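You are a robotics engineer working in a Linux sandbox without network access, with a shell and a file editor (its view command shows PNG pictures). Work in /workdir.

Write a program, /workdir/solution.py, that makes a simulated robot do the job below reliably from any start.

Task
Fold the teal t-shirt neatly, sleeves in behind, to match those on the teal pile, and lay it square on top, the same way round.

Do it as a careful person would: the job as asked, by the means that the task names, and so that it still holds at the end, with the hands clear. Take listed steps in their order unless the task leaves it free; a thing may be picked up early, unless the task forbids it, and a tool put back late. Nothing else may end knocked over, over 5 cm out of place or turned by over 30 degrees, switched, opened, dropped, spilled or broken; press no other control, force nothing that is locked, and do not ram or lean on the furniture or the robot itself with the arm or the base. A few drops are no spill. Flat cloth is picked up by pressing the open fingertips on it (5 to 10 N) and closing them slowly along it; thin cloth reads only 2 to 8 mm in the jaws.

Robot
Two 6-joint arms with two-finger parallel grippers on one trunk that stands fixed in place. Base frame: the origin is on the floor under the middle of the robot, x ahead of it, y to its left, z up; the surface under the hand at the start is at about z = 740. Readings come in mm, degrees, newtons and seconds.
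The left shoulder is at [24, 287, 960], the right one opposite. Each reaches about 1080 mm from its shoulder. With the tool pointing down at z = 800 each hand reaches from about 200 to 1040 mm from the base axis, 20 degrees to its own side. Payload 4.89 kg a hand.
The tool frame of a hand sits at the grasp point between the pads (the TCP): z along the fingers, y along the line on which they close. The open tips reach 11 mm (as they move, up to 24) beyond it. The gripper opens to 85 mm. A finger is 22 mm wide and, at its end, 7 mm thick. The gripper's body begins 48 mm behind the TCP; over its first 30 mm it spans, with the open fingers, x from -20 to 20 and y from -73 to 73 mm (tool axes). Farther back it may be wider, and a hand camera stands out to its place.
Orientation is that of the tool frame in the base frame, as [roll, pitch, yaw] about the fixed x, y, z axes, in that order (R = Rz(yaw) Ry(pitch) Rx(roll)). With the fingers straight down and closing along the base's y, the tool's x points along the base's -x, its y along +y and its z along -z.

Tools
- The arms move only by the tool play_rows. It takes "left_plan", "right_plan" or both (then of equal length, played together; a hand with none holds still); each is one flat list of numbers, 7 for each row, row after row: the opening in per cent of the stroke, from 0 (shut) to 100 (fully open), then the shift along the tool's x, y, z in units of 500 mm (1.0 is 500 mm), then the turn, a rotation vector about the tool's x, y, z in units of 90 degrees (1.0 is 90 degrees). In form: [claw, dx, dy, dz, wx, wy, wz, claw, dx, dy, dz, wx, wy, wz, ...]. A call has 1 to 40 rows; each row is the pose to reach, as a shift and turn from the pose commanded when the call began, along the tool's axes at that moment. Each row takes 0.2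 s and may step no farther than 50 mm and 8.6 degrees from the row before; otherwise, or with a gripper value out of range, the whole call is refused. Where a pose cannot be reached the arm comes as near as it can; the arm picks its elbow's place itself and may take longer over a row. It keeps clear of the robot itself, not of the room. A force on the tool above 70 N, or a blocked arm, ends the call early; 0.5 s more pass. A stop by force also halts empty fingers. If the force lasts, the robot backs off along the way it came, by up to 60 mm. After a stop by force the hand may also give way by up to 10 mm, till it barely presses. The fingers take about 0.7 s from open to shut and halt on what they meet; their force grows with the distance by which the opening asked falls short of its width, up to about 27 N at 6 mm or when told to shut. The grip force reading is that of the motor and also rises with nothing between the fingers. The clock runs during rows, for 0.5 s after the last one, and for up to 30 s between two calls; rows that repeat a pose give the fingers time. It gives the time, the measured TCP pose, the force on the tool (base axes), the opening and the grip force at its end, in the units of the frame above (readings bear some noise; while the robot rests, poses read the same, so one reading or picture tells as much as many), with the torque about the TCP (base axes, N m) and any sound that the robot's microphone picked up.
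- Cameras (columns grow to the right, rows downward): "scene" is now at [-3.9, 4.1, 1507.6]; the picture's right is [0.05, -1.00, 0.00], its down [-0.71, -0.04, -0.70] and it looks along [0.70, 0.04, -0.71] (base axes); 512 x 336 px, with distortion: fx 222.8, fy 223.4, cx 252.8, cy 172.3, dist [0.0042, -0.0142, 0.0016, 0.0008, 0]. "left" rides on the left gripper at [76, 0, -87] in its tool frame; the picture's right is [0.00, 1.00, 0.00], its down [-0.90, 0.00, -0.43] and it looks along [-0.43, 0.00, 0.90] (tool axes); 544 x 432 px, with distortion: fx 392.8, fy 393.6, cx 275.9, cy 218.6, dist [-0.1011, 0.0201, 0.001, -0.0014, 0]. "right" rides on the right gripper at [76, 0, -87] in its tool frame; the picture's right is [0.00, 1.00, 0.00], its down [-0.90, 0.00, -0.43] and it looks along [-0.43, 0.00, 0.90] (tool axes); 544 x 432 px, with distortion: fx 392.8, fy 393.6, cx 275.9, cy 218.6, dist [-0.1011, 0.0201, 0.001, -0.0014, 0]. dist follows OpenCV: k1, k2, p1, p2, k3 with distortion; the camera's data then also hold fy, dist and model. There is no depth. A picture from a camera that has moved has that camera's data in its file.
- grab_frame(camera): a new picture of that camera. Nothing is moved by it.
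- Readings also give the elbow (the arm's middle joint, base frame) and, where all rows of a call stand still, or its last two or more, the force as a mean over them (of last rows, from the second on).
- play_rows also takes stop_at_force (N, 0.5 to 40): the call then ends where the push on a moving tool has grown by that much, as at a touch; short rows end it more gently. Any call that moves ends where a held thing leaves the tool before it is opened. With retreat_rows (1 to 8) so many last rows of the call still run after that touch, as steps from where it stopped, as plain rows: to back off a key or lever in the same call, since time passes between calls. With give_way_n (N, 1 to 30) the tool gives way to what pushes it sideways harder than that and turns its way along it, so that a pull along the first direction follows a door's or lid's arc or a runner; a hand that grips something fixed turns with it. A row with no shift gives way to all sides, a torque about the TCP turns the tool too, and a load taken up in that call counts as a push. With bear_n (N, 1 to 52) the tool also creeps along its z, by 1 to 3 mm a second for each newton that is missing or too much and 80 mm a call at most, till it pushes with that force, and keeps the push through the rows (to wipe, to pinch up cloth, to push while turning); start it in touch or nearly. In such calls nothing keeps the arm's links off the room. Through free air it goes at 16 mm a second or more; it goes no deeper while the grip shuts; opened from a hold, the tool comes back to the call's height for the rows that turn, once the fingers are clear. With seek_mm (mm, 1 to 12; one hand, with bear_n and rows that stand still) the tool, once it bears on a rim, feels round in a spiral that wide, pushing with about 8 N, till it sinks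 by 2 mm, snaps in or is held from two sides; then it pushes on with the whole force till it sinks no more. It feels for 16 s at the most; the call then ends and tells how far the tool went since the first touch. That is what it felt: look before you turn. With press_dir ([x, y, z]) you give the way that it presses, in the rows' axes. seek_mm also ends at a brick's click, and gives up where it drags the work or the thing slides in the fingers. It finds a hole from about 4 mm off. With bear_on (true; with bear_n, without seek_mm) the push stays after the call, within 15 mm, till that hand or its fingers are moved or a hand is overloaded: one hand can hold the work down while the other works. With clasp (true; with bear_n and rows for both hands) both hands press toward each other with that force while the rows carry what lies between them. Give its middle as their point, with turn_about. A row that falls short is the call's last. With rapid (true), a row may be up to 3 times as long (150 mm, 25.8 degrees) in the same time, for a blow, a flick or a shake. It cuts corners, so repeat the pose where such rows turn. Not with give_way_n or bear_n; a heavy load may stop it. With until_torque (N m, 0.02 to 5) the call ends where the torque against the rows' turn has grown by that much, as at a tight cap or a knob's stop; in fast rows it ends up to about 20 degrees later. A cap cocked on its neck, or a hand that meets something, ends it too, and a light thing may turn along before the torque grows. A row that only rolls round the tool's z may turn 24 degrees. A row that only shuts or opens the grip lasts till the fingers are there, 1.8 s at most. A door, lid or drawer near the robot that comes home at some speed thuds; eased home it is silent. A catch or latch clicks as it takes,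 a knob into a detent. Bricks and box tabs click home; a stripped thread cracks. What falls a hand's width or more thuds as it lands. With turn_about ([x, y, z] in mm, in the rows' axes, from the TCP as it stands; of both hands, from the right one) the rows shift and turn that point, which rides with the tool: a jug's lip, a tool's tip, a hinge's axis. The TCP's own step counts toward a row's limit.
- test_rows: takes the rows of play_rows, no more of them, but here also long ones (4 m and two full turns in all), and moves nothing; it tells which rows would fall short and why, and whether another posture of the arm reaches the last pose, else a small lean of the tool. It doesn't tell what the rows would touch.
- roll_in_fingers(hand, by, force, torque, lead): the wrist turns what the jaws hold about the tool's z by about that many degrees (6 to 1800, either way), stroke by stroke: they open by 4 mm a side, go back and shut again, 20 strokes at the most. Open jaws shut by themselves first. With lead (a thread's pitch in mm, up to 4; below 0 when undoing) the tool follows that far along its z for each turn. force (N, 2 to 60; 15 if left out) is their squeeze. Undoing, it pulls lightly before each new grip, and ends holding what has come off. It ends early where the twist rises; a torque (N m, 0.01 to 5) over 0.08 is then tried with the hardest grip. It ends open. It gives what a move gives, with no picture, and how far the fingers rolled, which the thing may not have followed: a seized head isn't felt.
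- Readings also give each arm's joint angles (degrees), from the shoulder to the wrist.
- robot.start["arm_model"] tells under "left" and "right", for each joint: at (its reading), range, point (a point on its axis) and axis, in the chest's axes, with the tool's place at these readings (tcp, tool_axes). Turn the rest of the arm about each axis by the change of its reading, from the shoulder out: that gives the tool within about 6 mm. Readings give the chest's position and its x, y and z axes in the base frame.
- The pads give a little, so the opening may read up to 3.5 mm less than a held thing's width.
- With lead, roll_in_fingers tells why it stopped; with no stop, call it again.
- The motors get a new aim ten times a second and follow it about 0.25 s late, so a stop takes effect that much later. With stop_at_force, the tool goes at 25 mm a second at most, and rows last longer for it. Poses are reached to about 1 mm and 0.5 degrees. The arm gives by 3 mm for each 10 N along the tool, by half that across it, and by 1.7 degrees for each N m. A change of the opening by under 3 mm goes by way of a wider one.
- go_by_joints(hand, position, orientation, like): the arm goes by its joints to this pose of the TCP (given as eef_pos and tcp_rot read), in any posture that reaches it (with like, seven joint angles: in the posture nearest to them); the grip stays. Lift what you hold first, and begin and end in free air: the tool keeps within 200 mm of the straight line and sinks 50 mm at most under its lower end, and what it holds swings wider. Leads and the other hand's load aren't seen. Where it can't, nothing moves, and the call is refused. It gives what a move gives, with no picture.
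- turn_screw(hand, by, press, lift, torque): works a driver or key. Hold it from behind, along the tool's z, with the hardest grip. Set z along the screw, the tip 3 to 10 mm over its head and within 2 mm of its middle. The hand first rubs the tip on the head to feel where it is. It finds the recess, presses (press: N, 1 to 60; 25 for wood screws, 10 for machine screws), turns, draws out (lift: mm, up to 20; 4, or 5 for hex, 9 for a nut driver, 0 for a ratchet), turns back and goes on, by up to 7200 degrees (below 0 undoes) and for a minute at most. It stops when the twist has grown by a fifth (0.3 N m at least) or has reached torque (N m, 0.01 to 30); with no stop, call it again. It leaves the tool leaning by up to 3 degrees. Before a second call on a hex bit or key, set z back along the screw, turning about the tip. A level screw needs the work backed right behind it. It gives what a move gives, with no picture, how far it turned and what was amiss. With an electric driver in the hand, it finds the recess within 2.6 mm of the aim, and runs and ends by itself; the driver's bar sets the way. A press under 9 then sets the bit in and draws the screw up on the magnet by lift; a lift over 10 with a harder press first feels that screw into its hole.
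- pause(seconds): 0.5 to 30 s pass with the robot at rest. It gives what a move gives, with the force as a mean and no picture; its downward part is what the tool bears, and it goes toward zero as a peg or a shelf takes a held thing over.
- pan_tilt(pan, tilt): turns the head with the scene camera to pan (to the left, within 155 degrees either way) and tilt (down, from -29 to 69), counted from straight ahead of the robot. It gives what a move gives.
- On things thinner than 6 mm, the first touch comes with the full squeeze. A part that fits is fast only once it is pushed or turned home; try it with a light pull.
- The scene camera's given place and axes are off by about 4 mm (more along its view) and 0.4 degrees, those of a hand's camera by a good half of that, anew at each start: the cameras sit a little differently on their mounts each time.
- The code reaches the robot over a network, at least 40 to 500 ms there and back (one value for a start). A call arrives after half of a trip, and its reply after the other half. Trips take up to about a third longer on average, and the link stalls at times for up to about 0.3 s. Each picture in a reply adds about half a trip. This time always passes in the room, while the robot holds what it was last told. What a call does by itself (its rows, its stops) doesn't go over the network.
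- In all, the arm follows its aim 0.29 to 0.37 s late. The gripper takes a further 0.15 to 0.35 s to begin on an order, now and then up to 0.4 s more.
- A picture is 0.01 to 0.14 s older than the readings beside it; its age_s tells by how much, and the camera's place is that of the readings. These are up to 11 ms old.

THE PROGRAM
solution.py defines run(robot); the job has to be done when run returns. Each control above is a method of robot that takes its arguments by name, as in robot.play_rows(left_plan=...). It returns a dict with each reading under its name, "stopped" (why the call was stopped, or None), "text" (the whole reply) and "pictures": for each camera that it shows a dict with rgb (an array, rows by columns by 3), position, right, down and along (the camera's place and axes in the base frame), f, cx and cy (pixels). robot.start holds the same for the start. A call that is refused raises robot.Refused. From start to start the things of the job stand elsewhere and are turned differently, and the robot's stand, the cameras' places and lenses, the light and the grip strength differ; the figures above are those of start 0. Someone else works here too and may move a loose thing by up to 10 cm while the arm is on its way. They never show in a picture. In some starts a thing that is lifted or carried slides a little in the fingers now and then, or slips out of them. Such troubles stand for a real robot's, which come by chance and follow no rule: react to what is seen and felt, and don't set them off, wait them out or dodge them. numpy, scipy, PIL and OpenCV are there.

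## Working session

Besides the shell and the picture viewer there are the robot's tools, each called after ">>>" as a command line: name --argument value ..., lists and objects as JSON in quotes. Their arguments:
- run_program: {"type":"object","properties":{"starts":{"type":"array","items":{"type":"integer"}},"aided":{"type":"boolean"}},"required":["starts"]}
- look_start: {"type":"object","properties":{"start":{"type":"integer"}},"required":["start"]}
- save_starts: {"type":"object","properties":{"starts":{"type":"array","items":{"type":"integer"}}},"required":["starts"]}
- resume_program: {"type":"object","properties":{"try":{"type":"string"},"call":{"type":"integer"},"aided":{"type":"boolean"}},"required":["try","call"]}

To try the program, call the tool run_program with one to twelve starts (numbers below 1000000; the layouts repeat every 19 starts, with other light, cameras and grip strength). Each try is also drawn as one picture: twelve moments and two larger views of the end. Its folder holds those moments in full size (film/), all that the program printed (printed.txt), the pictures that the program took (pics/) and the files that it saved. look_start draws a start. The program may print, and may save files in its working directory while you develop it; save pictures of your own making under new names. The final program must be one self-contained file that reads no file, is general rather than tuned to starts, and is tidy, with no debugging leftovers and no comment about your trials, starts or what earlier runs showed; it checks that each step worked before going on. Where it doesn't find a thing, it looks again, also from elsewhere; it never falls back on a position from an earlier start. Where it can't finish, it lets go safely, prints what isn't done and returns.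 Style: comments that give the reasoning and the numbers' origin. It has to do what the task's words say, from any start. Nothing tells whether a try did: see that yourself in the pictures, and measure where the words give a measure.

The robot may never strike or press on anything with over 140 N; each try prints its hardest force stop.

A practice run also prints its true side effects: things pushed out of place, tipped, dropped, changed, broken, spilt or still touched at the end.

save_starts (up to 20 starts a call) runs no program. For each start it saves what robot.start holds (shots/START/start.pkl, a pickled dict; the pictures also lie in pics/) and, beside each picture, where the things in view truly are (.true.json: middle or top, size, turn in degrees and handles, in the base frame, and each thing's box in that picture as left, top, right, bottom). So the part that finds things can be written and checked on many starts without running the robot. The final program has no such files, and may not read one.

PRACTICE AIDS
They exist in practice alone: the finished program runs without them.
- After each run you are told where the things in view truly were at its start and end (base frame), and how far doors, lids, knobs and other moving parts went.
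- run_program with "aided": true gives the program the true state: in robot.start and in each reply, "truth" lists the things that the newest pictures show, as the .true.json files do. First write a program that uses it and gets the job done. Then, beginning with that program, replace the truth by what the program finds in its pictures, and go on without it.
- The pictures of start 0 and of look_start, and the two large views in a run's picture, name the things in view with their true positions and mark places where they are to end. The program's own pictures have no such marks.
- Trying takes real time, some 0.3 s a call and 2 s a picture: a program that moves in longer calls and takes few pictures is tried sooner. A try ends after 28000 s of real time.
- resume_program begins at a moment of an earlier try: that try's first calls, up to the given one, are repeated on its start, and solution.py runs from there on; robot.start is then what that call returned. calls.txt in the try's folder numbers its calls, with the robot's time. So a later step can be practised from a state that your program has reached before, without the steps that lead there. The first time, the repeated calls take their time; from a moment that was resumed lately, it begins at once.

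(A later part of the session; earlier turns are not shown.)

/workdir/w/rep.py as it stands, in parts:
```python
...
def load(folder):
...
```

```bash
cd /workdir; cat w/sheet2.py; for k in 48 49 50 51 52 53 54 55 56 57 58 59; do echo == $k; grep -v "true\|pinch\|  shut\|again\|stopped: stopped in row .* force on the tool changed" runs/014_start$k/log.txt | cut -c1-170 | grep -v "let go"; done
```

```text
import sys,glob,cv2,numpy as np,re
run=sys.argv[1]; ks=sys.argv[2].split(','); pat=sys.argv[3]; x0,x1,y0,y1=map(int,sys.argv[4].split(',')); per=int(sys.argv[5]); sc=float(sys.argv[6]) if len(sys.argv)>6 else 1
ims=[]
for k in ks:
    for f in sorted(glob.glob(f'/workdir/runs/{run}_start{k}/v*.png')):
        n=f.split('/')[-1]; im=cv2.imread(f)
        if not re.search(pat,n) or im.shape[:2]!=(360,740): continue
        im=im[int((1350-x1)/2.5):int((1350-x0)/2.5),int((1000-y1)/2.5):int((1000-y0)/2.5)]
        im=cv2.resize(im,None,fx=sc,fy=sc,interpolation=cv2.INTER_CUBIC); im=cv2.convertScaleAbs(im,alpha=125/im[im>0].mean())
        cv2.putText(im,f'{k} {n[1:-4]}',(2,12),0,.45,(255,255,255),1); ims.append(im)
while len(ims)%per: ims.append(ims[0]*0)
cv2.imwrite(sys.argv[7] if len(sys.argv)>7 else '/workdir/w/a.png',np.vstack([np.hstack(ims[i:i+per]) for i in range(0,len(ims),per)]))
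== 48
[3 t=3 r=6] pile (array([ 833. , -481.3]), 2.6)
[12 t=25 r=398]   taut 522
[13 t=25 r=404]   hang 336.0 572.0 0.0
[23 t=55 r=1069]   taut 616
[24 t=55 r=1073]   hang 396.0 540.0 0.0
[33 t=82 r=1513]   taut 436
[34 t=82 r=1516]   hang 644.0 432.0 0.54
[43 t=114 r=2120]   taut 552
[44 t=114 r=2125]   hang 624.0 608.0 0.0
[49 t=125 r=2343] shape [807.8  23.5] 270.0 631.0 390.0 201.0 -235.0
[59 t=153 r=2763] half [730.9 202.8] -3.0 120.0 243.0 4.0 444.0
[61 t=157 r=2768] pile (array([ 833.1, -481.3]), 2.5)
[66 t=172 r=2794] pile (array([ 797. , -224.4]), 2.2)
[70 t=173 r=2800] half [731.5 202.6] -2.0 119.0 244.0 3.0 444.0
[77 t=198 r=3240]   top [-70.5 -15. ] {'left': 5462, 'right': 0, 'end': 0}
[85 t=222 r=3720]   top [-66.9   5.2] {'left': 0, 'right': 0, 'end': 0}
[92 t=239 r=3873]   pushed [ 831.9 -485.9] [ 833.1 -481.3]
[94 t=240 r=3876] end
== 49
[3 t=4 r=5] pile (array([ 867.4, -525.7]), -1.3)
[11 t=24 r=376]   taut 531
[12 t=24 r=382]   hang 332.0 572.0 0.0
[22 t=55 r=1012]   taut 621
[23 t=55 r=1019]   hang 416.0 516.0 0.0
[33 t=86 r=1479]   taut 426
[34 t=86 r=1486]   hang 644.0 424.0 0.56
[42 t=115 r=2023]   taut 532
[43 t=115 r=2029]   hang 624.0 568.0 0.0
[48 t=126 r=2240] shape [793.9  -1. ] 272.0 616.0 383.0 216.0 -214.0
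[58 t=156 r=2720] half [716.8 229.4] -2.0 107.0 242.0 3.0 471.0
[60 t=160 r=2726] pile (array([ 868.9, -526.3]), -1.0)
[65 t=176 r=2753] pile (array([ 798.4, -220.8]), -0.9)
[69 t=179 r=2760] half [716.6 229.6] -2.0 107.0 242.0 3.0 471.0
[76 t=205 r=3339]   top [-77.2 -29.8] {'left': 7250, 'right': 0, 'end': 0}
[83 t=228 r=3748]   top [-79.2  10.8] {'left': 0, 'right': 0, 'end': 0}
[90 t=246 r=3945]   pushed [ 858.2 -524.5] [ 868.9 -526.3]
[92 t=248 r=3948] end
== 50
[3 t=3 r=5] pile (array([ 866.3, -577.4]), -0.7)
[11 t=22 r=353]   taut 525
[12 t=22 r=356]   hang 320.0 572.0 0.0
[22 t=49 r=939]   taut 623
[23 t=49 r=942]   hang 380.0 508.0 0.1
[32 t=76 r=1366]   taut 423
[33 t=76 r=1368]   hang 644.0 432.0 0.43
[41 t=102 r=1896]   taut 570
[42 t=102 r=1898]   hang 496.0 596.0 0.0
[47 t=113 r=2119] shape [699.5   1.3] 273.0 607.0 371.0 233.0 -120.0
[56 t=139 r=2584] half [709.5 211.7] 1.0 95.0 248.0 4.0 419.0
[58 t=142 r=2590] pile (array([ 867. , -578.1]), -0.7)
[63 t=157 r=2618] pile (array([ 798.7, -221.2]), -1.0)
[67 t=158 r=2623] half [709.4 212.5] 1.0 96.0 248.0 5.0 422.0
[76 t=183 r=3035] SETBACK the print does not lie smooth on the pile
[84 t=205 r=3389]   pushed [ 864.1 -582.7] [ 867.  -578.1]
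[86 t=206 r=3394] end
== 51
[3 t=4 r=5] pile (array([ 885.1, -478.2]), 1.1)
[12 t=25 r=402]   taut 533
[13 t=25 r=407]   hang 328.0 572.0 0.0
[22 t=54 r=964]   taut 623
[23 t=54 r=968]   hang 396.0 560.0 0.0
[33 t=84 r=1427]   taut 449
[34 t=84 r=1431]   hang 644.0 436.0 0.19
[42 t=113 r=1978]   taut 530
[43 t=113 r=1982]   hang 624.0 612.0 0.0
[48 t=124 r=2210] shape [802.4  35.6] 270.0 629.0 391.0 195.0 -231.0
[58 t=153 r=2671] half [713.4 217. ] 0.0 109.0 244.0 2.0 446.0
[60 t=157 r=2675] pile (array([ 887.1, -478.5]), 1.2)
[65 t=171 r=2702] pile (array([ 797.5, -220.4]), 1.1)
[69 t=174 r=2709] half [713.6 216.6] -0.0 109.0 243.0 1.0 446.0
[77 t=202 r=3222]   top [-64.4 -15.9] {'left': 8193, 'right': 0, 'end': 0}
[85 t=226 r=3683]   top [-61.9   7.1] {'left': 0, 'right': 0, 'end': 0}
[92 t=243 r=3852]   pushed [ 871.  -485.8] [ 887.1 -478.5]
[94 t=244 r=3855] end
== 52
[3 t=4 r=6] pile (array([ 831.6, -581.6]), 4.9)
[12 t=28 r=481]   taut 521
[13 t=28 r=490]   hang 328.0 568.0 0.0
[22 t=62 r=1088]   taut 769
[23 t=62 r=1097]   hang 360.0 600.0 0.0
[33 t=95 r=1615]   taut 450
[34 t=95 r=1623]   hang 644.0 428.0 0.58
[43 t=129 r=2215]   taut 553
[44 t=129 r=2222]   hang 564.0 592.0 0.0
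[49 t=141 r=2445] shape [772.3  16.6] 273.0 614.0 381.0 223.0 -190.0
[59 t=172 r=2893] half [708.5 223.5] -1.0 101.0 244.0 2.0 466.0
[61 t=178 r=2900] pile (array([ 831.6, -582.4]), 5.0)
[66 t=197 r=2939] pile (array([ 797.5, -222.1]), 5.4)
[70 t=200 r=2951] half [708.7 223.5] -1.0 101.0 243.0 2.0 466.0
[78 t=229 r=3449]   top [-63.6 -31.9] {'left': 9775, 'right': 0, 'end': 0}
[85 t=252 r=3861]   top [-56.2   9.6] {'left': 0, 'right': 0, 'end': 0}
[92 t=273 r=4021]   pushed [ 833.9 -590. ] [ 831.6 -582.4]
[94 t=275 r=4023] end
== 53
[3 t=3 r=5] pile (array([ 866.1, -472.3]), -3.1)
[11 t=22 r=374]   taut 531
[12 t=22 r=378]   hang 332.0 568.0 0.0
[22 t=52 r=960]   taut 622
[23 t=52 r=963]   hang 404.0 572.0 0.0
[33 t=80 r=1353]   taut 478
[34 t=80 r=1356]   hang 648.0 440.0 0.48
[43 t=110 r=1910]   taut 562
[44 t=110 r=1913]   hang 612.0 636.0 0.0
[49 t=120 r=2102] shape [808.4  24.6] 271.0 646.0 411.0 210.0 -233.0
[59 t=149 r=2573] half [707.9 217.6] 3.0 105.0 241.0 6.0 451.0
[61 t=152 r=2577] pile (array([ 866.9, -472.4]), -3.2)
[66 t=166 r=2604] pile (array([ 797.5, -222. ]), -3.1)
[70 t=167 r=2610] half [708.1 217.5] 2.0 104.0 241.0 4.0 451.0
[79 t=195 r=3241]   top [-61.2 -32. ] {'left': 6543, 'right': 0, 'end': 0}
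[87 t=217 r=3679]   top [-55.2   3.6] {'left': 0, 'right': 0, 'end': 0}
[94 t=233 r=3840]   pushed [ 846.8 -479.5] [ 866.9 -472.4]
[96 t=235 r=3844] end
== 54
[3 t=3 r=5] pile (array([ 799.5, -538.5]), 0.0)
[9 t=12 r=102] stopped: stopped in row 10 (left hand): the held thing left the tool; the commanded pose is now the measured one
[12 t=27 r=484]   taut 528
[13 t=27 r=489]   hang 324.0 572.0 0.0
[22 t=56 r=1021]   taut 623
[23 t=56 r=1024]   hang 384.0 540.0 0.0
[33 t=85 r=1482]   taut 429
[34 t=85 r=1486]   hang 644.0 436.0 0.47
[42 t=114 r=2021]   taut 564
[43 t=114 r=2025]   hang 612.0 624.0 0.0
[48 t=124 r=2250] shape [776.   -2.1] 274.0 631.0 395.0 219.0 -190.0
[58 t=152 r=2644] half [718.4 216.5] 1.0 113.0 244.0 3.0 473.0
[60 t=156 r=2650] pile (array([ 799.5, -539. ]), 0.0)
[65 t=171 r=2677] pile (array([ 794.5, -223.6]), -0.0)
[69 t=173 r=2683] half [718.5 217.4] 1.0 114.0 244.0 4.0 473.0
[76 t=197 r=3070]   top [-54.3 -20.1] {'left': 18987, 'right': 0, 'end': 0}
[83 t=218 r=3473]   top [-51.4   5.6] {'left': 0, 'right': 0, 'end': 0}
[90 t=236 r=3664]   pushed [ 797.8 -545.4] [ 799.5 -539. ]
[92 t=237 r=3667] end
== 55
[3 t=3 r=5] pile (array([ 798.9, -586.6]), 2.0)
[12 t=30 r=583]   taut 535
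[13 t=30 r=585]   hang 340.0 584.0 0.0
[23 t=60 r=1144]   taut 620
[24 t=60 r=1148]   hang 412.0 584.0 0.0
[34 t=90 r=1624]   taut 424
[35 t=90 r=1627]   hang 648.0 440.0 0.52
[44 t=120 r=2199]   taut 560
[45 t=120 r=2201]   hang 620.0 636.0 0.0
[50 t=131 r=2411] shape [790.4 -14.8] 273.0 634.0 403.0 222.0 -206.0
[60 t=161 r=2923] half [712.5 223.9] -0.0 107.0 234.0 2.0 473.0
[62 t=165 r=2928] pile (array([ 797.6, -588.8]), 1.8)
[67 t=180 r=2958] pile (array([ 799.4, -221.9]), 1.7)
[71 t=182 r=2963] half [712.3 223.9] -0.0 107.0 234.0 2.0 474.0
[79 t=208 r=3593]   top [-61.7 -29.9] {'left': 3700, 'right': 0, 'end': 0}
[87 t=231 r=3966]   top [-55.6   8.9] {'left': 0, 'right': 0, 'end': 0}
[94 t=250 r=4074]   pushed [ 800.7 -597.3] [ 797.6 -588.8]
[96 t=251 r=4076] end
== 56
[3 t=3 r=4] pile (array([ 832.3, -485.8]), 1.9)
[12 t=23 r=352]   taut 542
[13 t=23 r=355]   hang 308.0 584.0 0.0
[20 t=44 r=679] SETBACK the left hand holds no cloth
[25 t=63 r=994] pile (array([ 832.4, -486.7]), 1.9)
[33 t=83 r=1375]   taut 414
[34 t=83 r=1381]   hang 328.0 344.0 0.01
[44 t=114 r=2006]   taut 646
[45 t=114 r=2010]   hang 348.0 636.0 0.0
[55 t=143 r=2509]   taut 664
[56 t=143 r=2514]   hang 436.0 592.0 0.0
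[66 t=174 r=3013]   taut 768
[67 t=174 r=3018]   hang 372.0 472.0 0.0
[77 t=203 r=3461]   taut 733
[78 t=203 r=3465]   hang 404.0 628.0 0.54
[88 t=232 r=3824]   taut 759
[89 t=232 r=3827]   hang 408.0 632.0 0.0
[94 t=242 r=3933] SETBACK the shirt does not open out
[95 t=247 r=3936] end
== 57
[3 t=4 r=5] pile (array([ 862.2, -476.6]), -3.1)
[11 t=25 r=363]   taut 528
[12 t=25 r=371]   hang 320.0 572.0 0.0
[22 t=57 r=1010]   taut 616
[23 t=57 r=1018]   hang 392.0 524.0 0.0
[33 t=90 r=1528]   taut 431
[34 t=90 r=1534]   hang 644.0 432.0 0.35
[43 t=122 r=2117]   taut 535
[44 t=122 r=2124]   hang 612.0 540.0 0.0
[49 t=134 r=2337] shape [771.4   5.9] 270.0 591.0 403.0 234.0 -200.0
[59 t=164 r=2775] half [719.3 209.5] 0.0 109.0 237.0 3.0 466.0
[61 t=169 r=2780] pile (array([ 863. , -476.5]), -3.3)
[66 t=184 r=2808] pile (array([ 798.6, -224.5]), -3.0)
[70 t=187 r=2814] half [719.2 209.7] 1.0 109.0 237.0 2.0 467.0
[78 t=214 r=3288]   top [-57.8 -12.4] {'left': 20412, 'right': 0, 'end': 0}
[86 t=239 r=3741]   top [-50.6  15.2] {'left': 0, 'right': 0, 'end': 0}
[93 t=257 r=3947]   pushed [ 848.2 -477.1] [ 863.  -476.5]
[95 t=259 r=3951] end
== 58
[3 t=3 r=5] pile (array([ 859.7, -490. ]), 1.7)
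[11 t=22 r=388]   taut 523
[12 t=22 r=394]   hang 320.0 572.0 0.0
[21 t=51 r=976]   taut 607
[22 t=51 r=980]   hang 388.0 540.0 0.0
[32 t=81 r=1418]   taut 453
[33 t=81 r=1421]   hang 648.0 444.0 0.57
[41 t=105 r=1902] stopped: stopped in row 12 (right hand): the held thing left the tool; the commanded pose is now the measured one
[41 t=105 r=1902] SETBACK a move was stopped: stopped in row 12 (right hand): the held thing left the tool; the commanded pose is now the measured one
[46 t=125 r=2168] pile (array([ 860.1, -489.7]), 1.7)
[54 t=146 r=2499]   taut 684
[55 t=146 r=2503]   hang 372.0 456.0 0.0
[64 t=173 r=2990]   taut 670
[65 t=173 r=2994]   hang 336.0 408.0 0.07
[75 t=204 r=3500]   taut 770
[76 t=204 r=3503]   hang 328.0 596.0 0.0
[85 t=232 r=3881]   taut 801
[86 t=232 r=3884]   hang 284.0 456.0 0.0
[91 t=243 r=4011] SETBACK the shirt does not open out
[92 t=248 r=4014] end
== 59
[3 t=4 r=5] pile (array([ 818.1, -580.4]), -0.7)
[11 t=27 r=465]   taut 518
[12 t=27 r=473]   hang 336.0 564.0 0.0
[22 t=58 r=1078]   taut 628
[23 t=58 r=1083]   hang 404.0 560.0 0.0
[33 t=89 r=1550]   taut 444
[34 t=89 r=1556]   hang 648.0 440.0 0.4
[43 t=121 r=2097]   taut 568
[44 t=121 r=2103]   hang 612.0 592.0 0.0
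[49 t=133 r=2315] shape [797.4  -2.4] 274.0 627.0 390.0 216.0 -211.0
[59 t=163 r=2759] half [711.  221.6] 1.0 103.0 244.0 3.0 465.0
[61 t=168 r=2765] pile (array([ 817.8, -583. ]), -0.8)
[66 t=186 r=2796] pile (array([ 797.7, -220.5]), -1.1)
[70 t=188 r=2802] half [711. 222.] 2.0 104.0 242.0 4.0 463.0
[77 t=214 r=3236]   top [-63.9 -31.5] {'left': 16762, 'right': 0, 'end': 0}
[85 t=238 r=3711]   top [-58.8  13. ] {'left': 0, 'right': 0, 'end': 0}
[92 t=258 r=3913]   pushed [ 822.9 -585.8] [ 817.8 -583. ]
[94 t=259 r=3915] end
```

```bash
cd /workdir; cat > w/tops.py <<'EOF'
import sys,glob,pickle,cv2,numpy as np
run=sys.argv[1]; ks=sys.argv[2].split(','); idx=[int(i) for i in sys.argv[3].split(',')]; per=int(sys.argv[4]); sc=float(sys.argv[5]) if len(sys.argv)>5 else 1
ims=[]
for k in ks:
    fs=sorted(glob.glob(f'/workdir/runs/{run}_start{k}/d*_over.pkl'))
    for i in idx:
        try: f=fs[i]
        except IndexError: continue
        p=pickle.load(open(f,'rb'))[0]
        im=np.ascontiguousarray(p[0]['rgb'][::-1,::-1,::-1][110:430,115:435]); im=cv2.resize(im,None,fx=sc,fy=sc,interpolation=cv2.INTER_CUBIC); im=cv2.convertScaleAbs(im,alpha=125/im.mean())
        cv2.putText(im,f'{k} {f[-12:-9]}',(2,12),0,.45,(255,255,255),1); ims.append(im)
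while len(ims)%per: ims.append(ims[0]*0)
cv2.imwrite(sys.argv[6] if len(sys.argv)>6 else '/workdir/w/a.png',np.vstack([np.hstack(ims[i:i+per]) for i in range(0,len(ims),per)]))
EOF
python3 w/tops.py 014 48,49,50,51,52,53,54,55,57,59 -1 4 1.2
```

```text
(no output)
```

View /workdir/w/a.png

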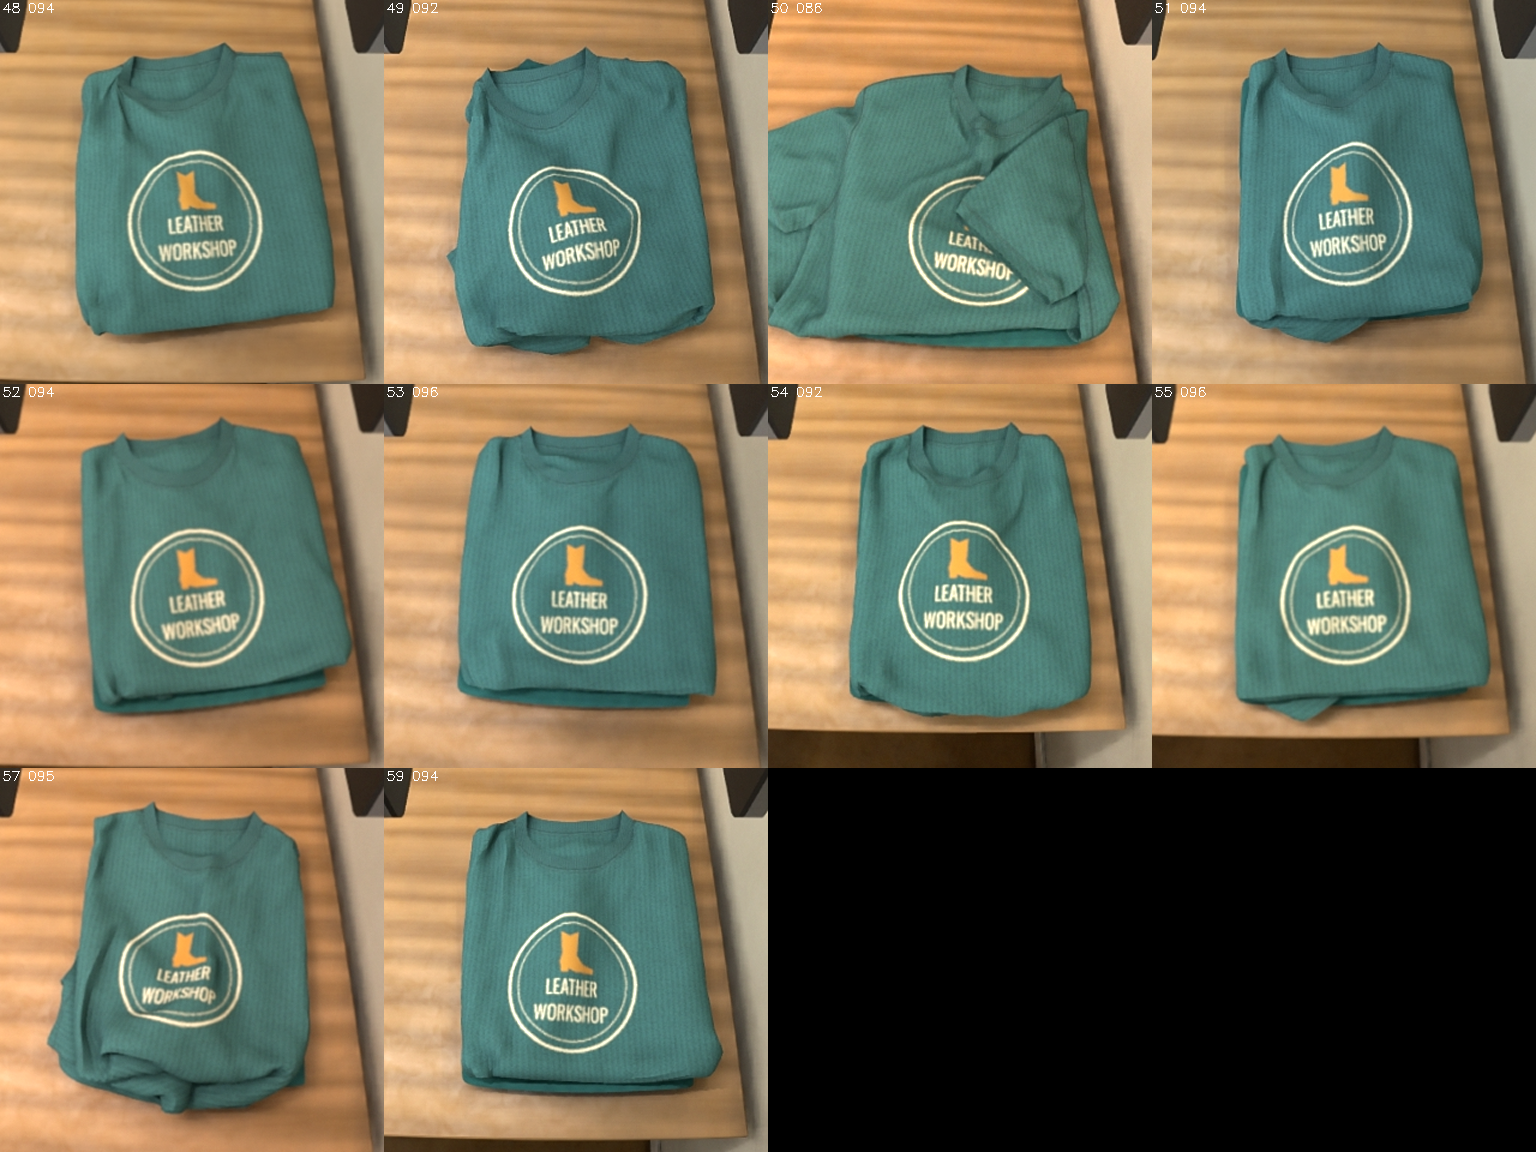

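```bash
cd /workdir; python3 w/sheet2.py 014 56,58 'ends|corner|hem|shoulder|flat' 540,1200,-350,750 4 0.9; grep -h "pinch\|  shut\|again\|SETBACK\|stopped\|let go" runs/014_start56/log.txt | head -20 | cut -c1-220; grep -h "pinch\|  shut\|again\|SETBACK\|stopped\|let go" runs/014_start58/log.txt | sed -n 10,24p | cut -c1-220
```

```text
[7 t=5 r=10] pinch {'left': array([845.9, 206.7, 760.2, -77.8,   0. ,  -0. ]), 'right': array([ 904. , -245.8,  760.2,  -78.6,   -0. ,    0. ])}
[9 t=14 r=150]   shut [(array([846.4, 205.5, 746.7]), 7.0, 16.9), (array([ 906.9, -243.9,  750. ]), 6.6, 6.8)]
[10 t=16 r=187]   again [('right', 4.0, 35.6)]
[12 t=23 r=352] stopped: stopped in row 2 (left hand): the force on the tool changed by as much as was asked; the commanded pose now li
[14 t=29 r=486]   let go [(array([631.1, 469.9, 775.2]), 6.9, 14.9), (array([629.2, -67. , 774.9]), 4.0, 35.8)]
[18 t=34 r=554] pinch {'left': array([618.6, 481.4, 760.2, 127.8,   0. ,  -0. ]), 'right': array([858. , -26.4, 760.2, -39. ,   0. ,  -0. ])}
[20 t=44 r=679]   shut [(array([619.5, 479.7, 750.8]), 0.1, 0.3), (array([857.1, -24.6, 745.8]), 4.2, 35.2)]
[20 t=44 r=679] SETBACK the left hand holds no cloth
[22 t=55 r=942]   let go [(array([ 519.2,  477.8, 1147.5]), 84.8, 0.1), (array([759.3, 299.9, 782.5]), 4.1, 35.6)]
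[29 t=66 r=1001] pinch {'left': array([708.4, 348.6, 760.2, -64.9,   0. ,  -0. ]), 'right': array([820.9,   9.8, 760.2, 111.9,  -0. ,   0. ])}
[31 t=76 r=1172]   shut [(array([709.6, 349.2, 749.9]), 8.8, 19.8), (array([821.5,  12.8, 751.5]), 8.2, 21.2)]
[33 t=83 r=1375] stopped: stopped in row 2 (left hand): the force on the tool changed by as much as was asked; the commanded pose now li
[35 t=89 r=1553]   let go [(array([629.8, 406.9, 775.9]), 7.4, 16.8), (array([628.4,   1.3, 775.1]), 7.1, 16.8)]
[39 t=94 r=1626] pinch {'left': array([630.3, 406.8, 760.2,  96.9,   0. ,  -0. ]), 'right': array([905.9, -66.8, 762. , 128.2,   7.4,  -9.4])}
[41 t=104 r=1769]   shut [(array([631.9, 404.3, 749.9]), 8.1, 18.6), (array([908.5, -68.5, 749. ]), 6.0, 5.8)]
[42 t=106 r=1810]   again [('right', 4.5, 36.3)]
[44 t=114 r=2006] stopped: stopped in row 2 (left hand): the force on the tool changed by as much as was asked; the commanded pose now li
[46 t=119 r=2136]   let go [(array([628.9, 517.9, 775.3]), 7.4, 15.8), (array([ 630. , -116.8,  777.2]), 3.8, 35.6)]
[50 t=125 r=2199] pinch {'left': array([943.2, 430.6, 760.2,  27.9,   0. ,   0. ]), 'right': array([616.8, -75.5, 760.2,  57.9,   0. ,   0. ])}
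[52 t=134 r=2322]   shut [(array([944.4, 430.6, 746.5]), 1.6, 35.9), (array([618.7, -76.7, 748. ]), 6.6, 12.2)]
[29 t=72 r=1240]   shut [(array([977.8,  84.9, 747.4]), 4.0, 9.6), (array([619.1, -91.2, 745.2]), 4.4, 23.7)]
[30 t=74 r=1260]   again [('left', 3.7, 23.4)]
[32 t=81 r=1418] stopped: stopped in row 2 (left hand): the force on the tool changed by as much as was asked; the commanded pose now li
[37 t=92 r=1637] pinch {'right': array([819.7, 208.1, 762.9,  20. ,  22.6,   8.2])}
[39 t=101 r=1802]   shut [(array([825.1, 212.6, 753. ]), 2.3, 4.8)]
[40 t=102 r=1833]   again [('right', 0.8, 23.7)]
[41 t=105 r=1902] stopped: stopped in row 12 (right hand): the held thing left the tool; the commanded pose is now the measured one
[41 t=105 r=1902] SETBACK a move was stopped: stopped in row 12 (right hand): the held thing left the tool; the commanded pose is now the measured one
[43 t=116 r=2107]   let go [(array([759.4, 481.5, 790. ]), 3.4, 23.9), (array([ 528.5, -483. , 1149.1]), 85.0, 0.1)]
[50 t=129 r=2176] pinch {'left': array([732.3, 471.1, 760.2,  67.1,   0. ,   0. ]), 'right': array([588.6, -58.4, 760.2,  42.1,   0. ,   0. ])}
[52 t=138 r=2305]   shut [(array([732.4, 472. , 745.9]), 4.5, 24.0), (array([590.1, -57.3, 754.3]), 4.0, 23.8)]
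[54 t=146 r=2499] stopped: stopped in row 3 (left hand): the force on the tool changed by as much as was asked; the commanded pose now li
[56 t=152 r=2613]   let go [(array([631.4, 540.6, 774.4]), 4.5, 23.6), (array([ 629.2, -141.4,  776.4]), 3.4, 23.9)]
[60 t=157 r=2665] pinch {'left': array([586.2, 464.3, 760.2, -59.7,   0. ,  -0. ]), 'right': array([ 627.1, -146.7,  760.2,   33. ,    0. ,    0. ])}
[62 t=166 r=2801]   shut [(array([583.2, 462.5, 746.5]), 6.8, 19.3), (array([ 628.6, -146.5,  749.7]), 7.5, 20.5)]
```

View /workdir/w/a.png

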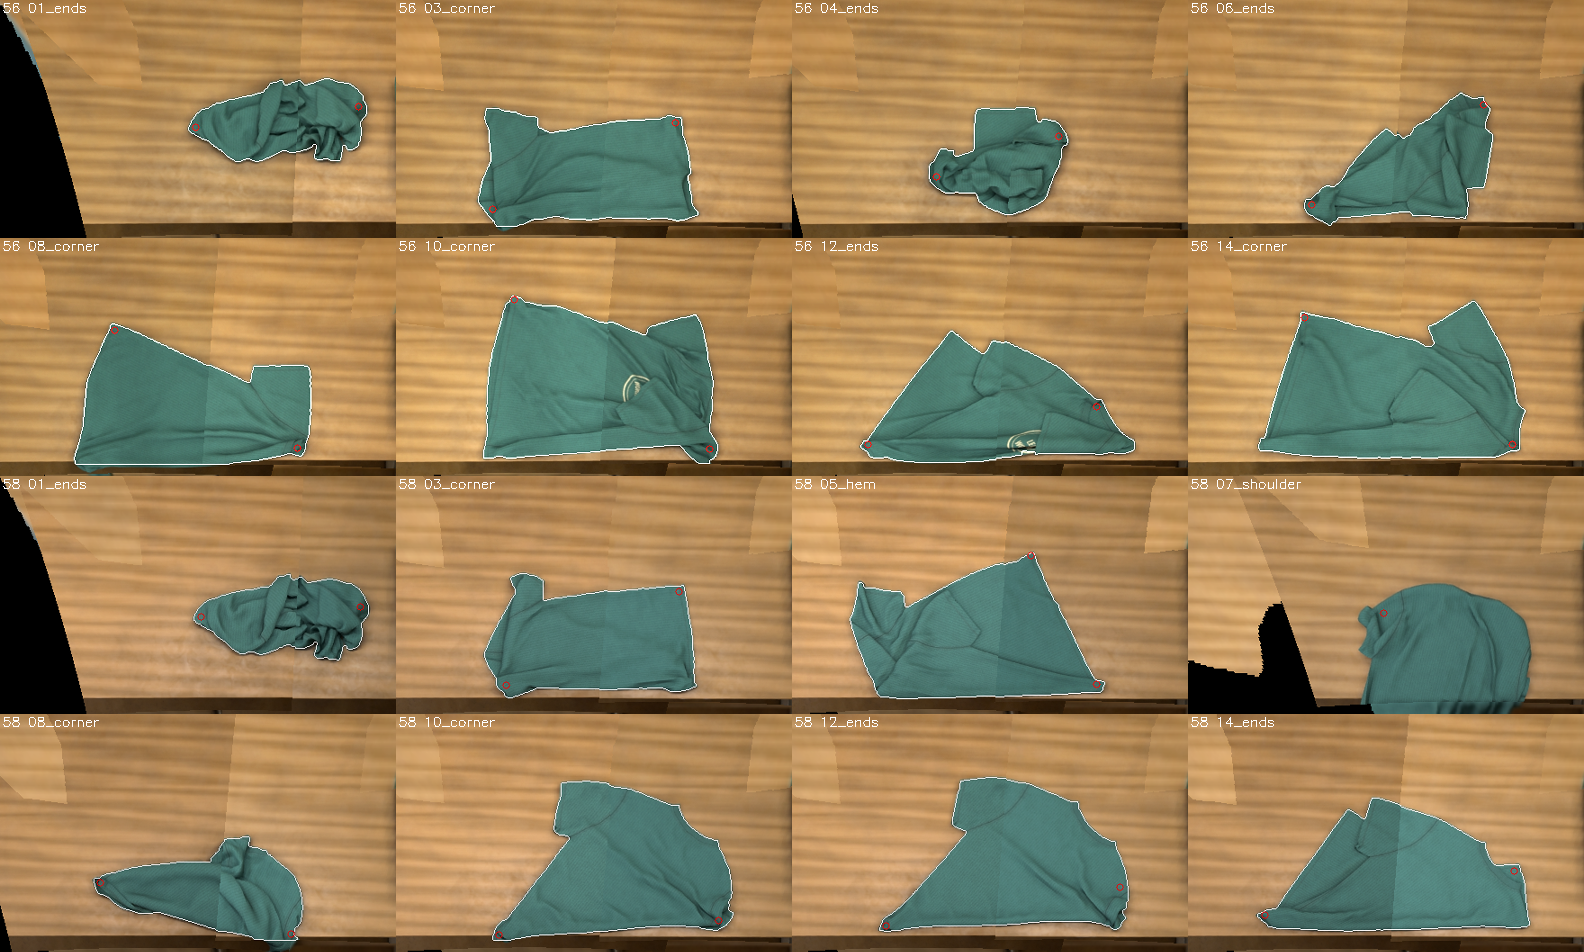

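```bash
cd /workdir; python3 w/sheet2.py 014 48,49,50,51,52,53,54,55,57,59 'flat' 520,1120,-350,550 4 1.1 w/a.png;  python3 w/sheet2.py 014 49,50,57,55,53 'half|side|top' 540,1100,-450,550 4 1.0 w/b.png
```

```text
(no output)
```

View /workdir/w/a.png

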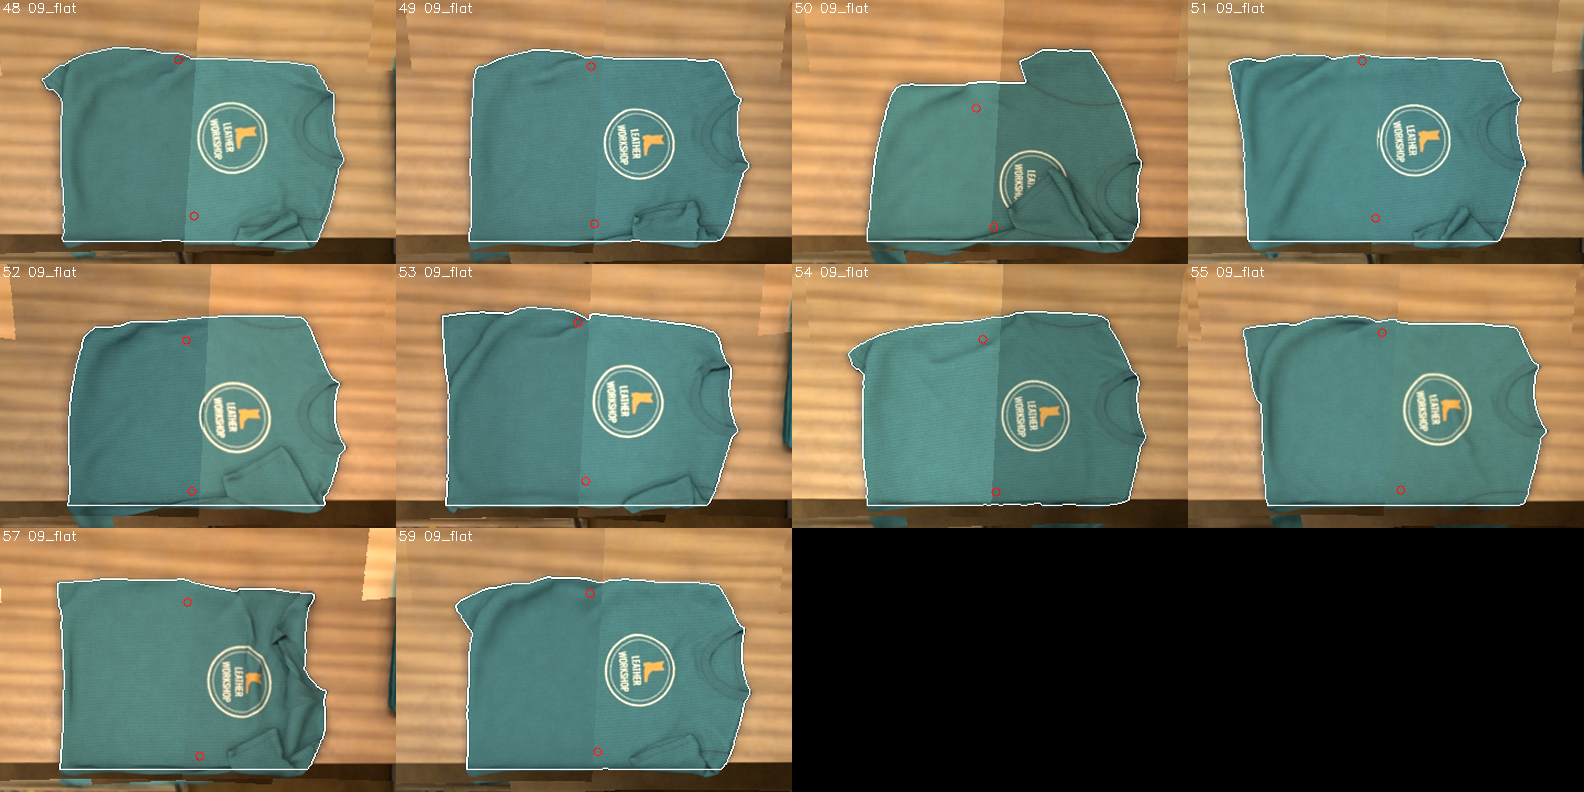

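View /workdir/w/b.png

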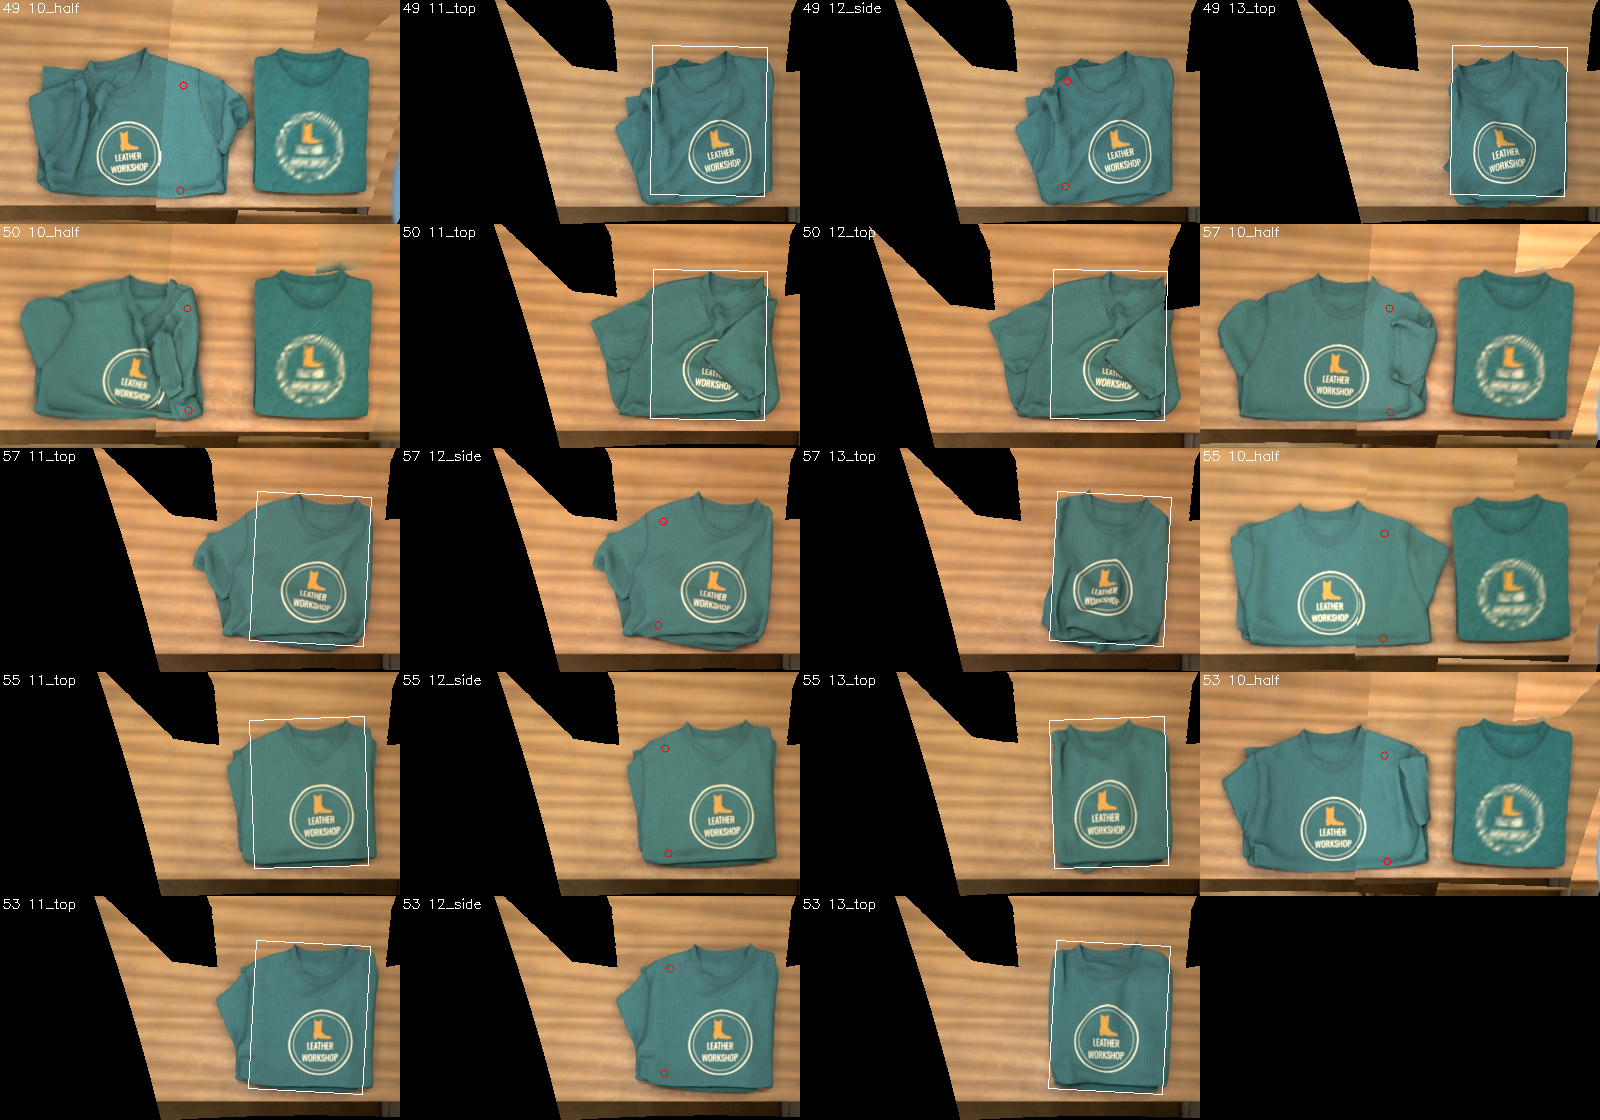

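```bash
cd /workdir; cat > w/pinches.py <<'EOF'
import re,glob,sys
for d in sorted(sum((glob.glob(f'/workdir/runs/{r}_start*') for r in sys.argv[1:]),[])):
    L=open(d+'/log.txt').read().split('\n'); out=[]; 
    for l in L:
        if '  shut' in l:
            m=re.findall(r'\]\), ([\d.]+), ([-\d.]+)\)',l); out.append('|'+' '.join(f'{a}/{float(b):.0f}' for a,b in m))
        elif 'again' in l:
            m=re.findall(r"'(\w)\w+', ([\d.]+), ([-\d.]+)",l); out.append('>'+' '.join(f'{h}{a}/{float(b):.0f}' for h,a,b in m))
    print(d[-11:],''.join(out))
EOF
python3 w/pinches.py 013 014; ls runs/014_start56/film; grep -n "" runs/014_start56/calls.txt | sed -n 17,24p | cut -c1-150
```

```text
013_start36 |7.1/30 4.6/38|9.7/38 3.6/15|3.3/39 4.9/11>r4.0/39|7.0/27|4.0/9 4.9/10>l2.8/39 r3.3/39|5.5/28 6.8/10>r6.4/21|2.8/39 3.5/39|6.9/17
013_start37 |7.6/18 4.5/43|3.7/43 3.8/27|3.9/13 4.6/8>l3.3/43 r3.6/43|4.3/42|4.1/14 5.5/7>r3.2/43>l3.1/43|3.3/43 6.3/26|4.7/42 4.0/14>r3.3/43
013_start38 |8.4/10 7.2/7>l6.7/21 r5.2/21|7.5/10 4.3/6>l4.9/21 r3.7/21|4.7/2 6.1/6>l3.5/20 r4.2/21|6.7/6>r3.9/21
013_start39 |8.4/15 4.9/37|9.2/38 4.3/12>r3.0/38|4.1/14 4.0/38>l3.0/38|4.1/13>r3.1/38|4.8/8 5.2/7>l4.1/38 r3.7/38|2.5/9 4.0/13>l1.9/38 r3.1/37|4.8/11 3.4/14>l3.6/38
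013_start40 |8.1/17 6.3/11>r4.8/42|5.7/12 3.4/42>l4.5/42|3.8/42 5.5/8>r4.1/42|4.2/12>r3.2/42|5.6/6 3.2/41>l3.5/42|4.1/10 8.2/16>l2.9/42|6.8/12 5.4/8>l3.1/42 r4.1/42
013_start41 |7.7/20 6.8/11>r6.0/19|9.6/30 4.2/10>r3.7/30|3.4/8 4.3/30>l1.9/30|6.1/9>r5.0/30|5.7/6 4.2/8>l3.8/30 r3.5/30
013_start42 |7.7/16 4.4/34|7.0/14 4.5/11>l5.9/20 r4.0/34|4.6/5 5.6/7>l3.2/34 r4.0/33|6.4/6>r4.1/34
013_start43 |7.7/24 6.0/10>r4.9/31|6.8/24 4.6/6>r3.5/31|3.0/31 4.7/31|4.3/31|4.9/8 3.9/31>l4.2/31|3.8/11 9.0/31>l2.7/31|2.5/31 3.3/31|3.5/31
013_start44 |7.9/16 4.5/41|9.5/41 2.8/41|3.8/14 4.8/41|7.3/13>r5.7/40|4.7/8 5.3/6>l3.2/40 r3.8/41|4.9/41 5.1/41|3.3/18 4.9/10>r3.6/41
013_start45 |8.1/22 6.4/7>r5.5/15|7.8/9 4.1/24>l6.4/14|6.7/7 6.5/5>l4.1/24 r4.1/24|5.3/5>r3.6/24|6.4/4 3.7/24>l3.5/23|6.5/8 7.6/10>l4.2/24 r6.7/14>r6.7/16|3.6/24 5.3/5>r3.4/24
013_start46 |7.1/18 4.1/36|6.4/8 4.7/12>l3.1/36 r3.5/37|4.1/9 4.3/12>l3.4/37 r3.7/37|4.5/37|3.8/9 8.5/5>l3.1/37 r4.3/7>r3.2/37|3.0/37 7.4/24|5.8/15 3.0/37
013_start47 |6.5/21 6.2/7>r5.1/27|4.9/41 3.5/10>r2.7/41|6.8/4 3.6/41>l3.3/40|4.5/41|3.7/41 3.9/15|3.7/32 7.4/23|3.1/41 3.3/41
014_start48 |6.8/33 5.2/10>r4.3/40|10.5/39 4.0/8>r3.1/40|3.3/40 4.5/40|6.8/11>r4.4/39|2.4/40 4.8/6>r3.2/40|5.3/40 7.3/15|2.9/13 5.1/40>l2.4/39
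014_start49 |8.4/25 4.4/34|8.0/17 3.8/12>r3.7/34|2.8/12 6.1/11>l2.2/34 r4.9/34|4.9/21|4.2/8 3.5/14>l3.2/34 r3.1/34|5.0/21 3.1/33|4.0/34 4.5/34
014_start50 |8.4/22 5.0/30|8.6/30 4.1/8>r3.7/30|3.7/30 5.0/30|4.2/30|3.4/30 4.0/30|4.5/29 7.2/17
014_start51 |8.3/20 6.2/9>r5.6/18|8.3/26 3.9/26|3.2/6 7.0/11>l3.1/26 r5.5/26|5.1/26|4.1/25 4.5/5>r3.6/26|3.2/26 7.2/13>r6.1/21|3.7/26 5.4/6>r3.6/26
014_start52 |7.7/12 6.9/8>l7.3/16 r5.0/27|6.0/20 3.6/26|6.1/10 6.0/5>l4.0/27 r4.4/27|5.3/4>r2.6/27|4.8/6 5.2/4>l3.7/27 r3.7/27|5.8/7 7.8/26>l4.9/27|3.6/27 4.5/27
014_start53 |8.3/18 4.4/24|7.1/12 3.6/24>l6.4/17|3.5/9 4.5/7>l3.2/24 r3.7/24|6.6/8>r4.6/23|6.7/8 4.9/7>l3.9/23 r3.7/24|6.9/11 6.4/13>l6.3/11 r5.4/15>l6.1/17|4.8/6 6.7/9>l3.1/24 r5.5/15
014_start54 |24.8/1 20.5/1>l7.5/30 r4.7/40|8.1/37 3.6/27|4.1/11 4.1/40>l3.5/39|4.9/28|3.8/11 3.7/40>l2.8/40|5.2/29 4.9/28|4.5/40 3.3/40
014_start55 |8.7/16 7.2/8>r5.9/17|6.8/10 3.9/10>l5.3/31 r3.7/32|4.1/8 6.3/9>l3.3/32 r4.9/32|6.5/6>r4.3/32|8.3/11 4.7/5>l6.7/16 r3.4/31|6.1/10 6.5/13>l5.0/32 r5.7/32|6.4/9 5.9/7>l4.6/33 r4.4/31
014_start56 |7.0/17 6.6/7>r4.0/36|0.1/0 4.2/35|8.8/20 8.2/21|8.1/19 6.0/6>r4.5/36|1.6/36 6.6/12>r5.6/24|3.5/11 6.8/13>l2.8/36 r6.0/27|3.8/36 4.0/6>r1.9/36|3.9/14 4.8/4>l2.9/36 r3.5/35
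014_start57 |8.7/21 4.5/29|9.6/27 4.2/4>r3.8/29|3.8/5 4.0/29>l2.7/29|7.1/11>r5.9/20|6.2/6 5.3/7>l3.0/29 r4.2/29|4.2/9 4.9/6>l3.2/29 r3.2/28|4.5/7 3.6/11>l3.1/29 r3.1/30
014_start58 |8.0/24 5.4/24|10.5/24 4.1/24|4.0/10 4.4/24>l3.7/23|2.3/5>r0.8/24|4.5/24 4.0/24|6.8/19 7.5/20|5.1/24 3.3/6>r2.3/25|3.5/24 4.0/24
014_start59 |7.0/19 5.1/31|6.7/21 3.9/11>r3.7/31|3.2/9 3.7/31>l2.6/30|4.4/8>r3.8/31|3.2/31 4.4/8>r3.6/30|3.5/31 4.5/31|5.0/7 6.2/13>l3.2/31 r5.0/30
00_0s.png
01_20s.png
02_34s.png
03_60s.png
04_83s.png
05_94s.png
06_114s.png
07_134s.png
08_154s.png
09_184s.png
10_214s.png
11_247s.png
17:17 34.2 s grab_frame
18:18 34.4 s grab_frame
19:19 39.5 s play_rows
20:20 44.1 s play_rows
21:21 48.5 s play_rows
22:22 55.2 s play_rows
23:23 60.3 s play_rows
24:24 63.1 s play_rows
```

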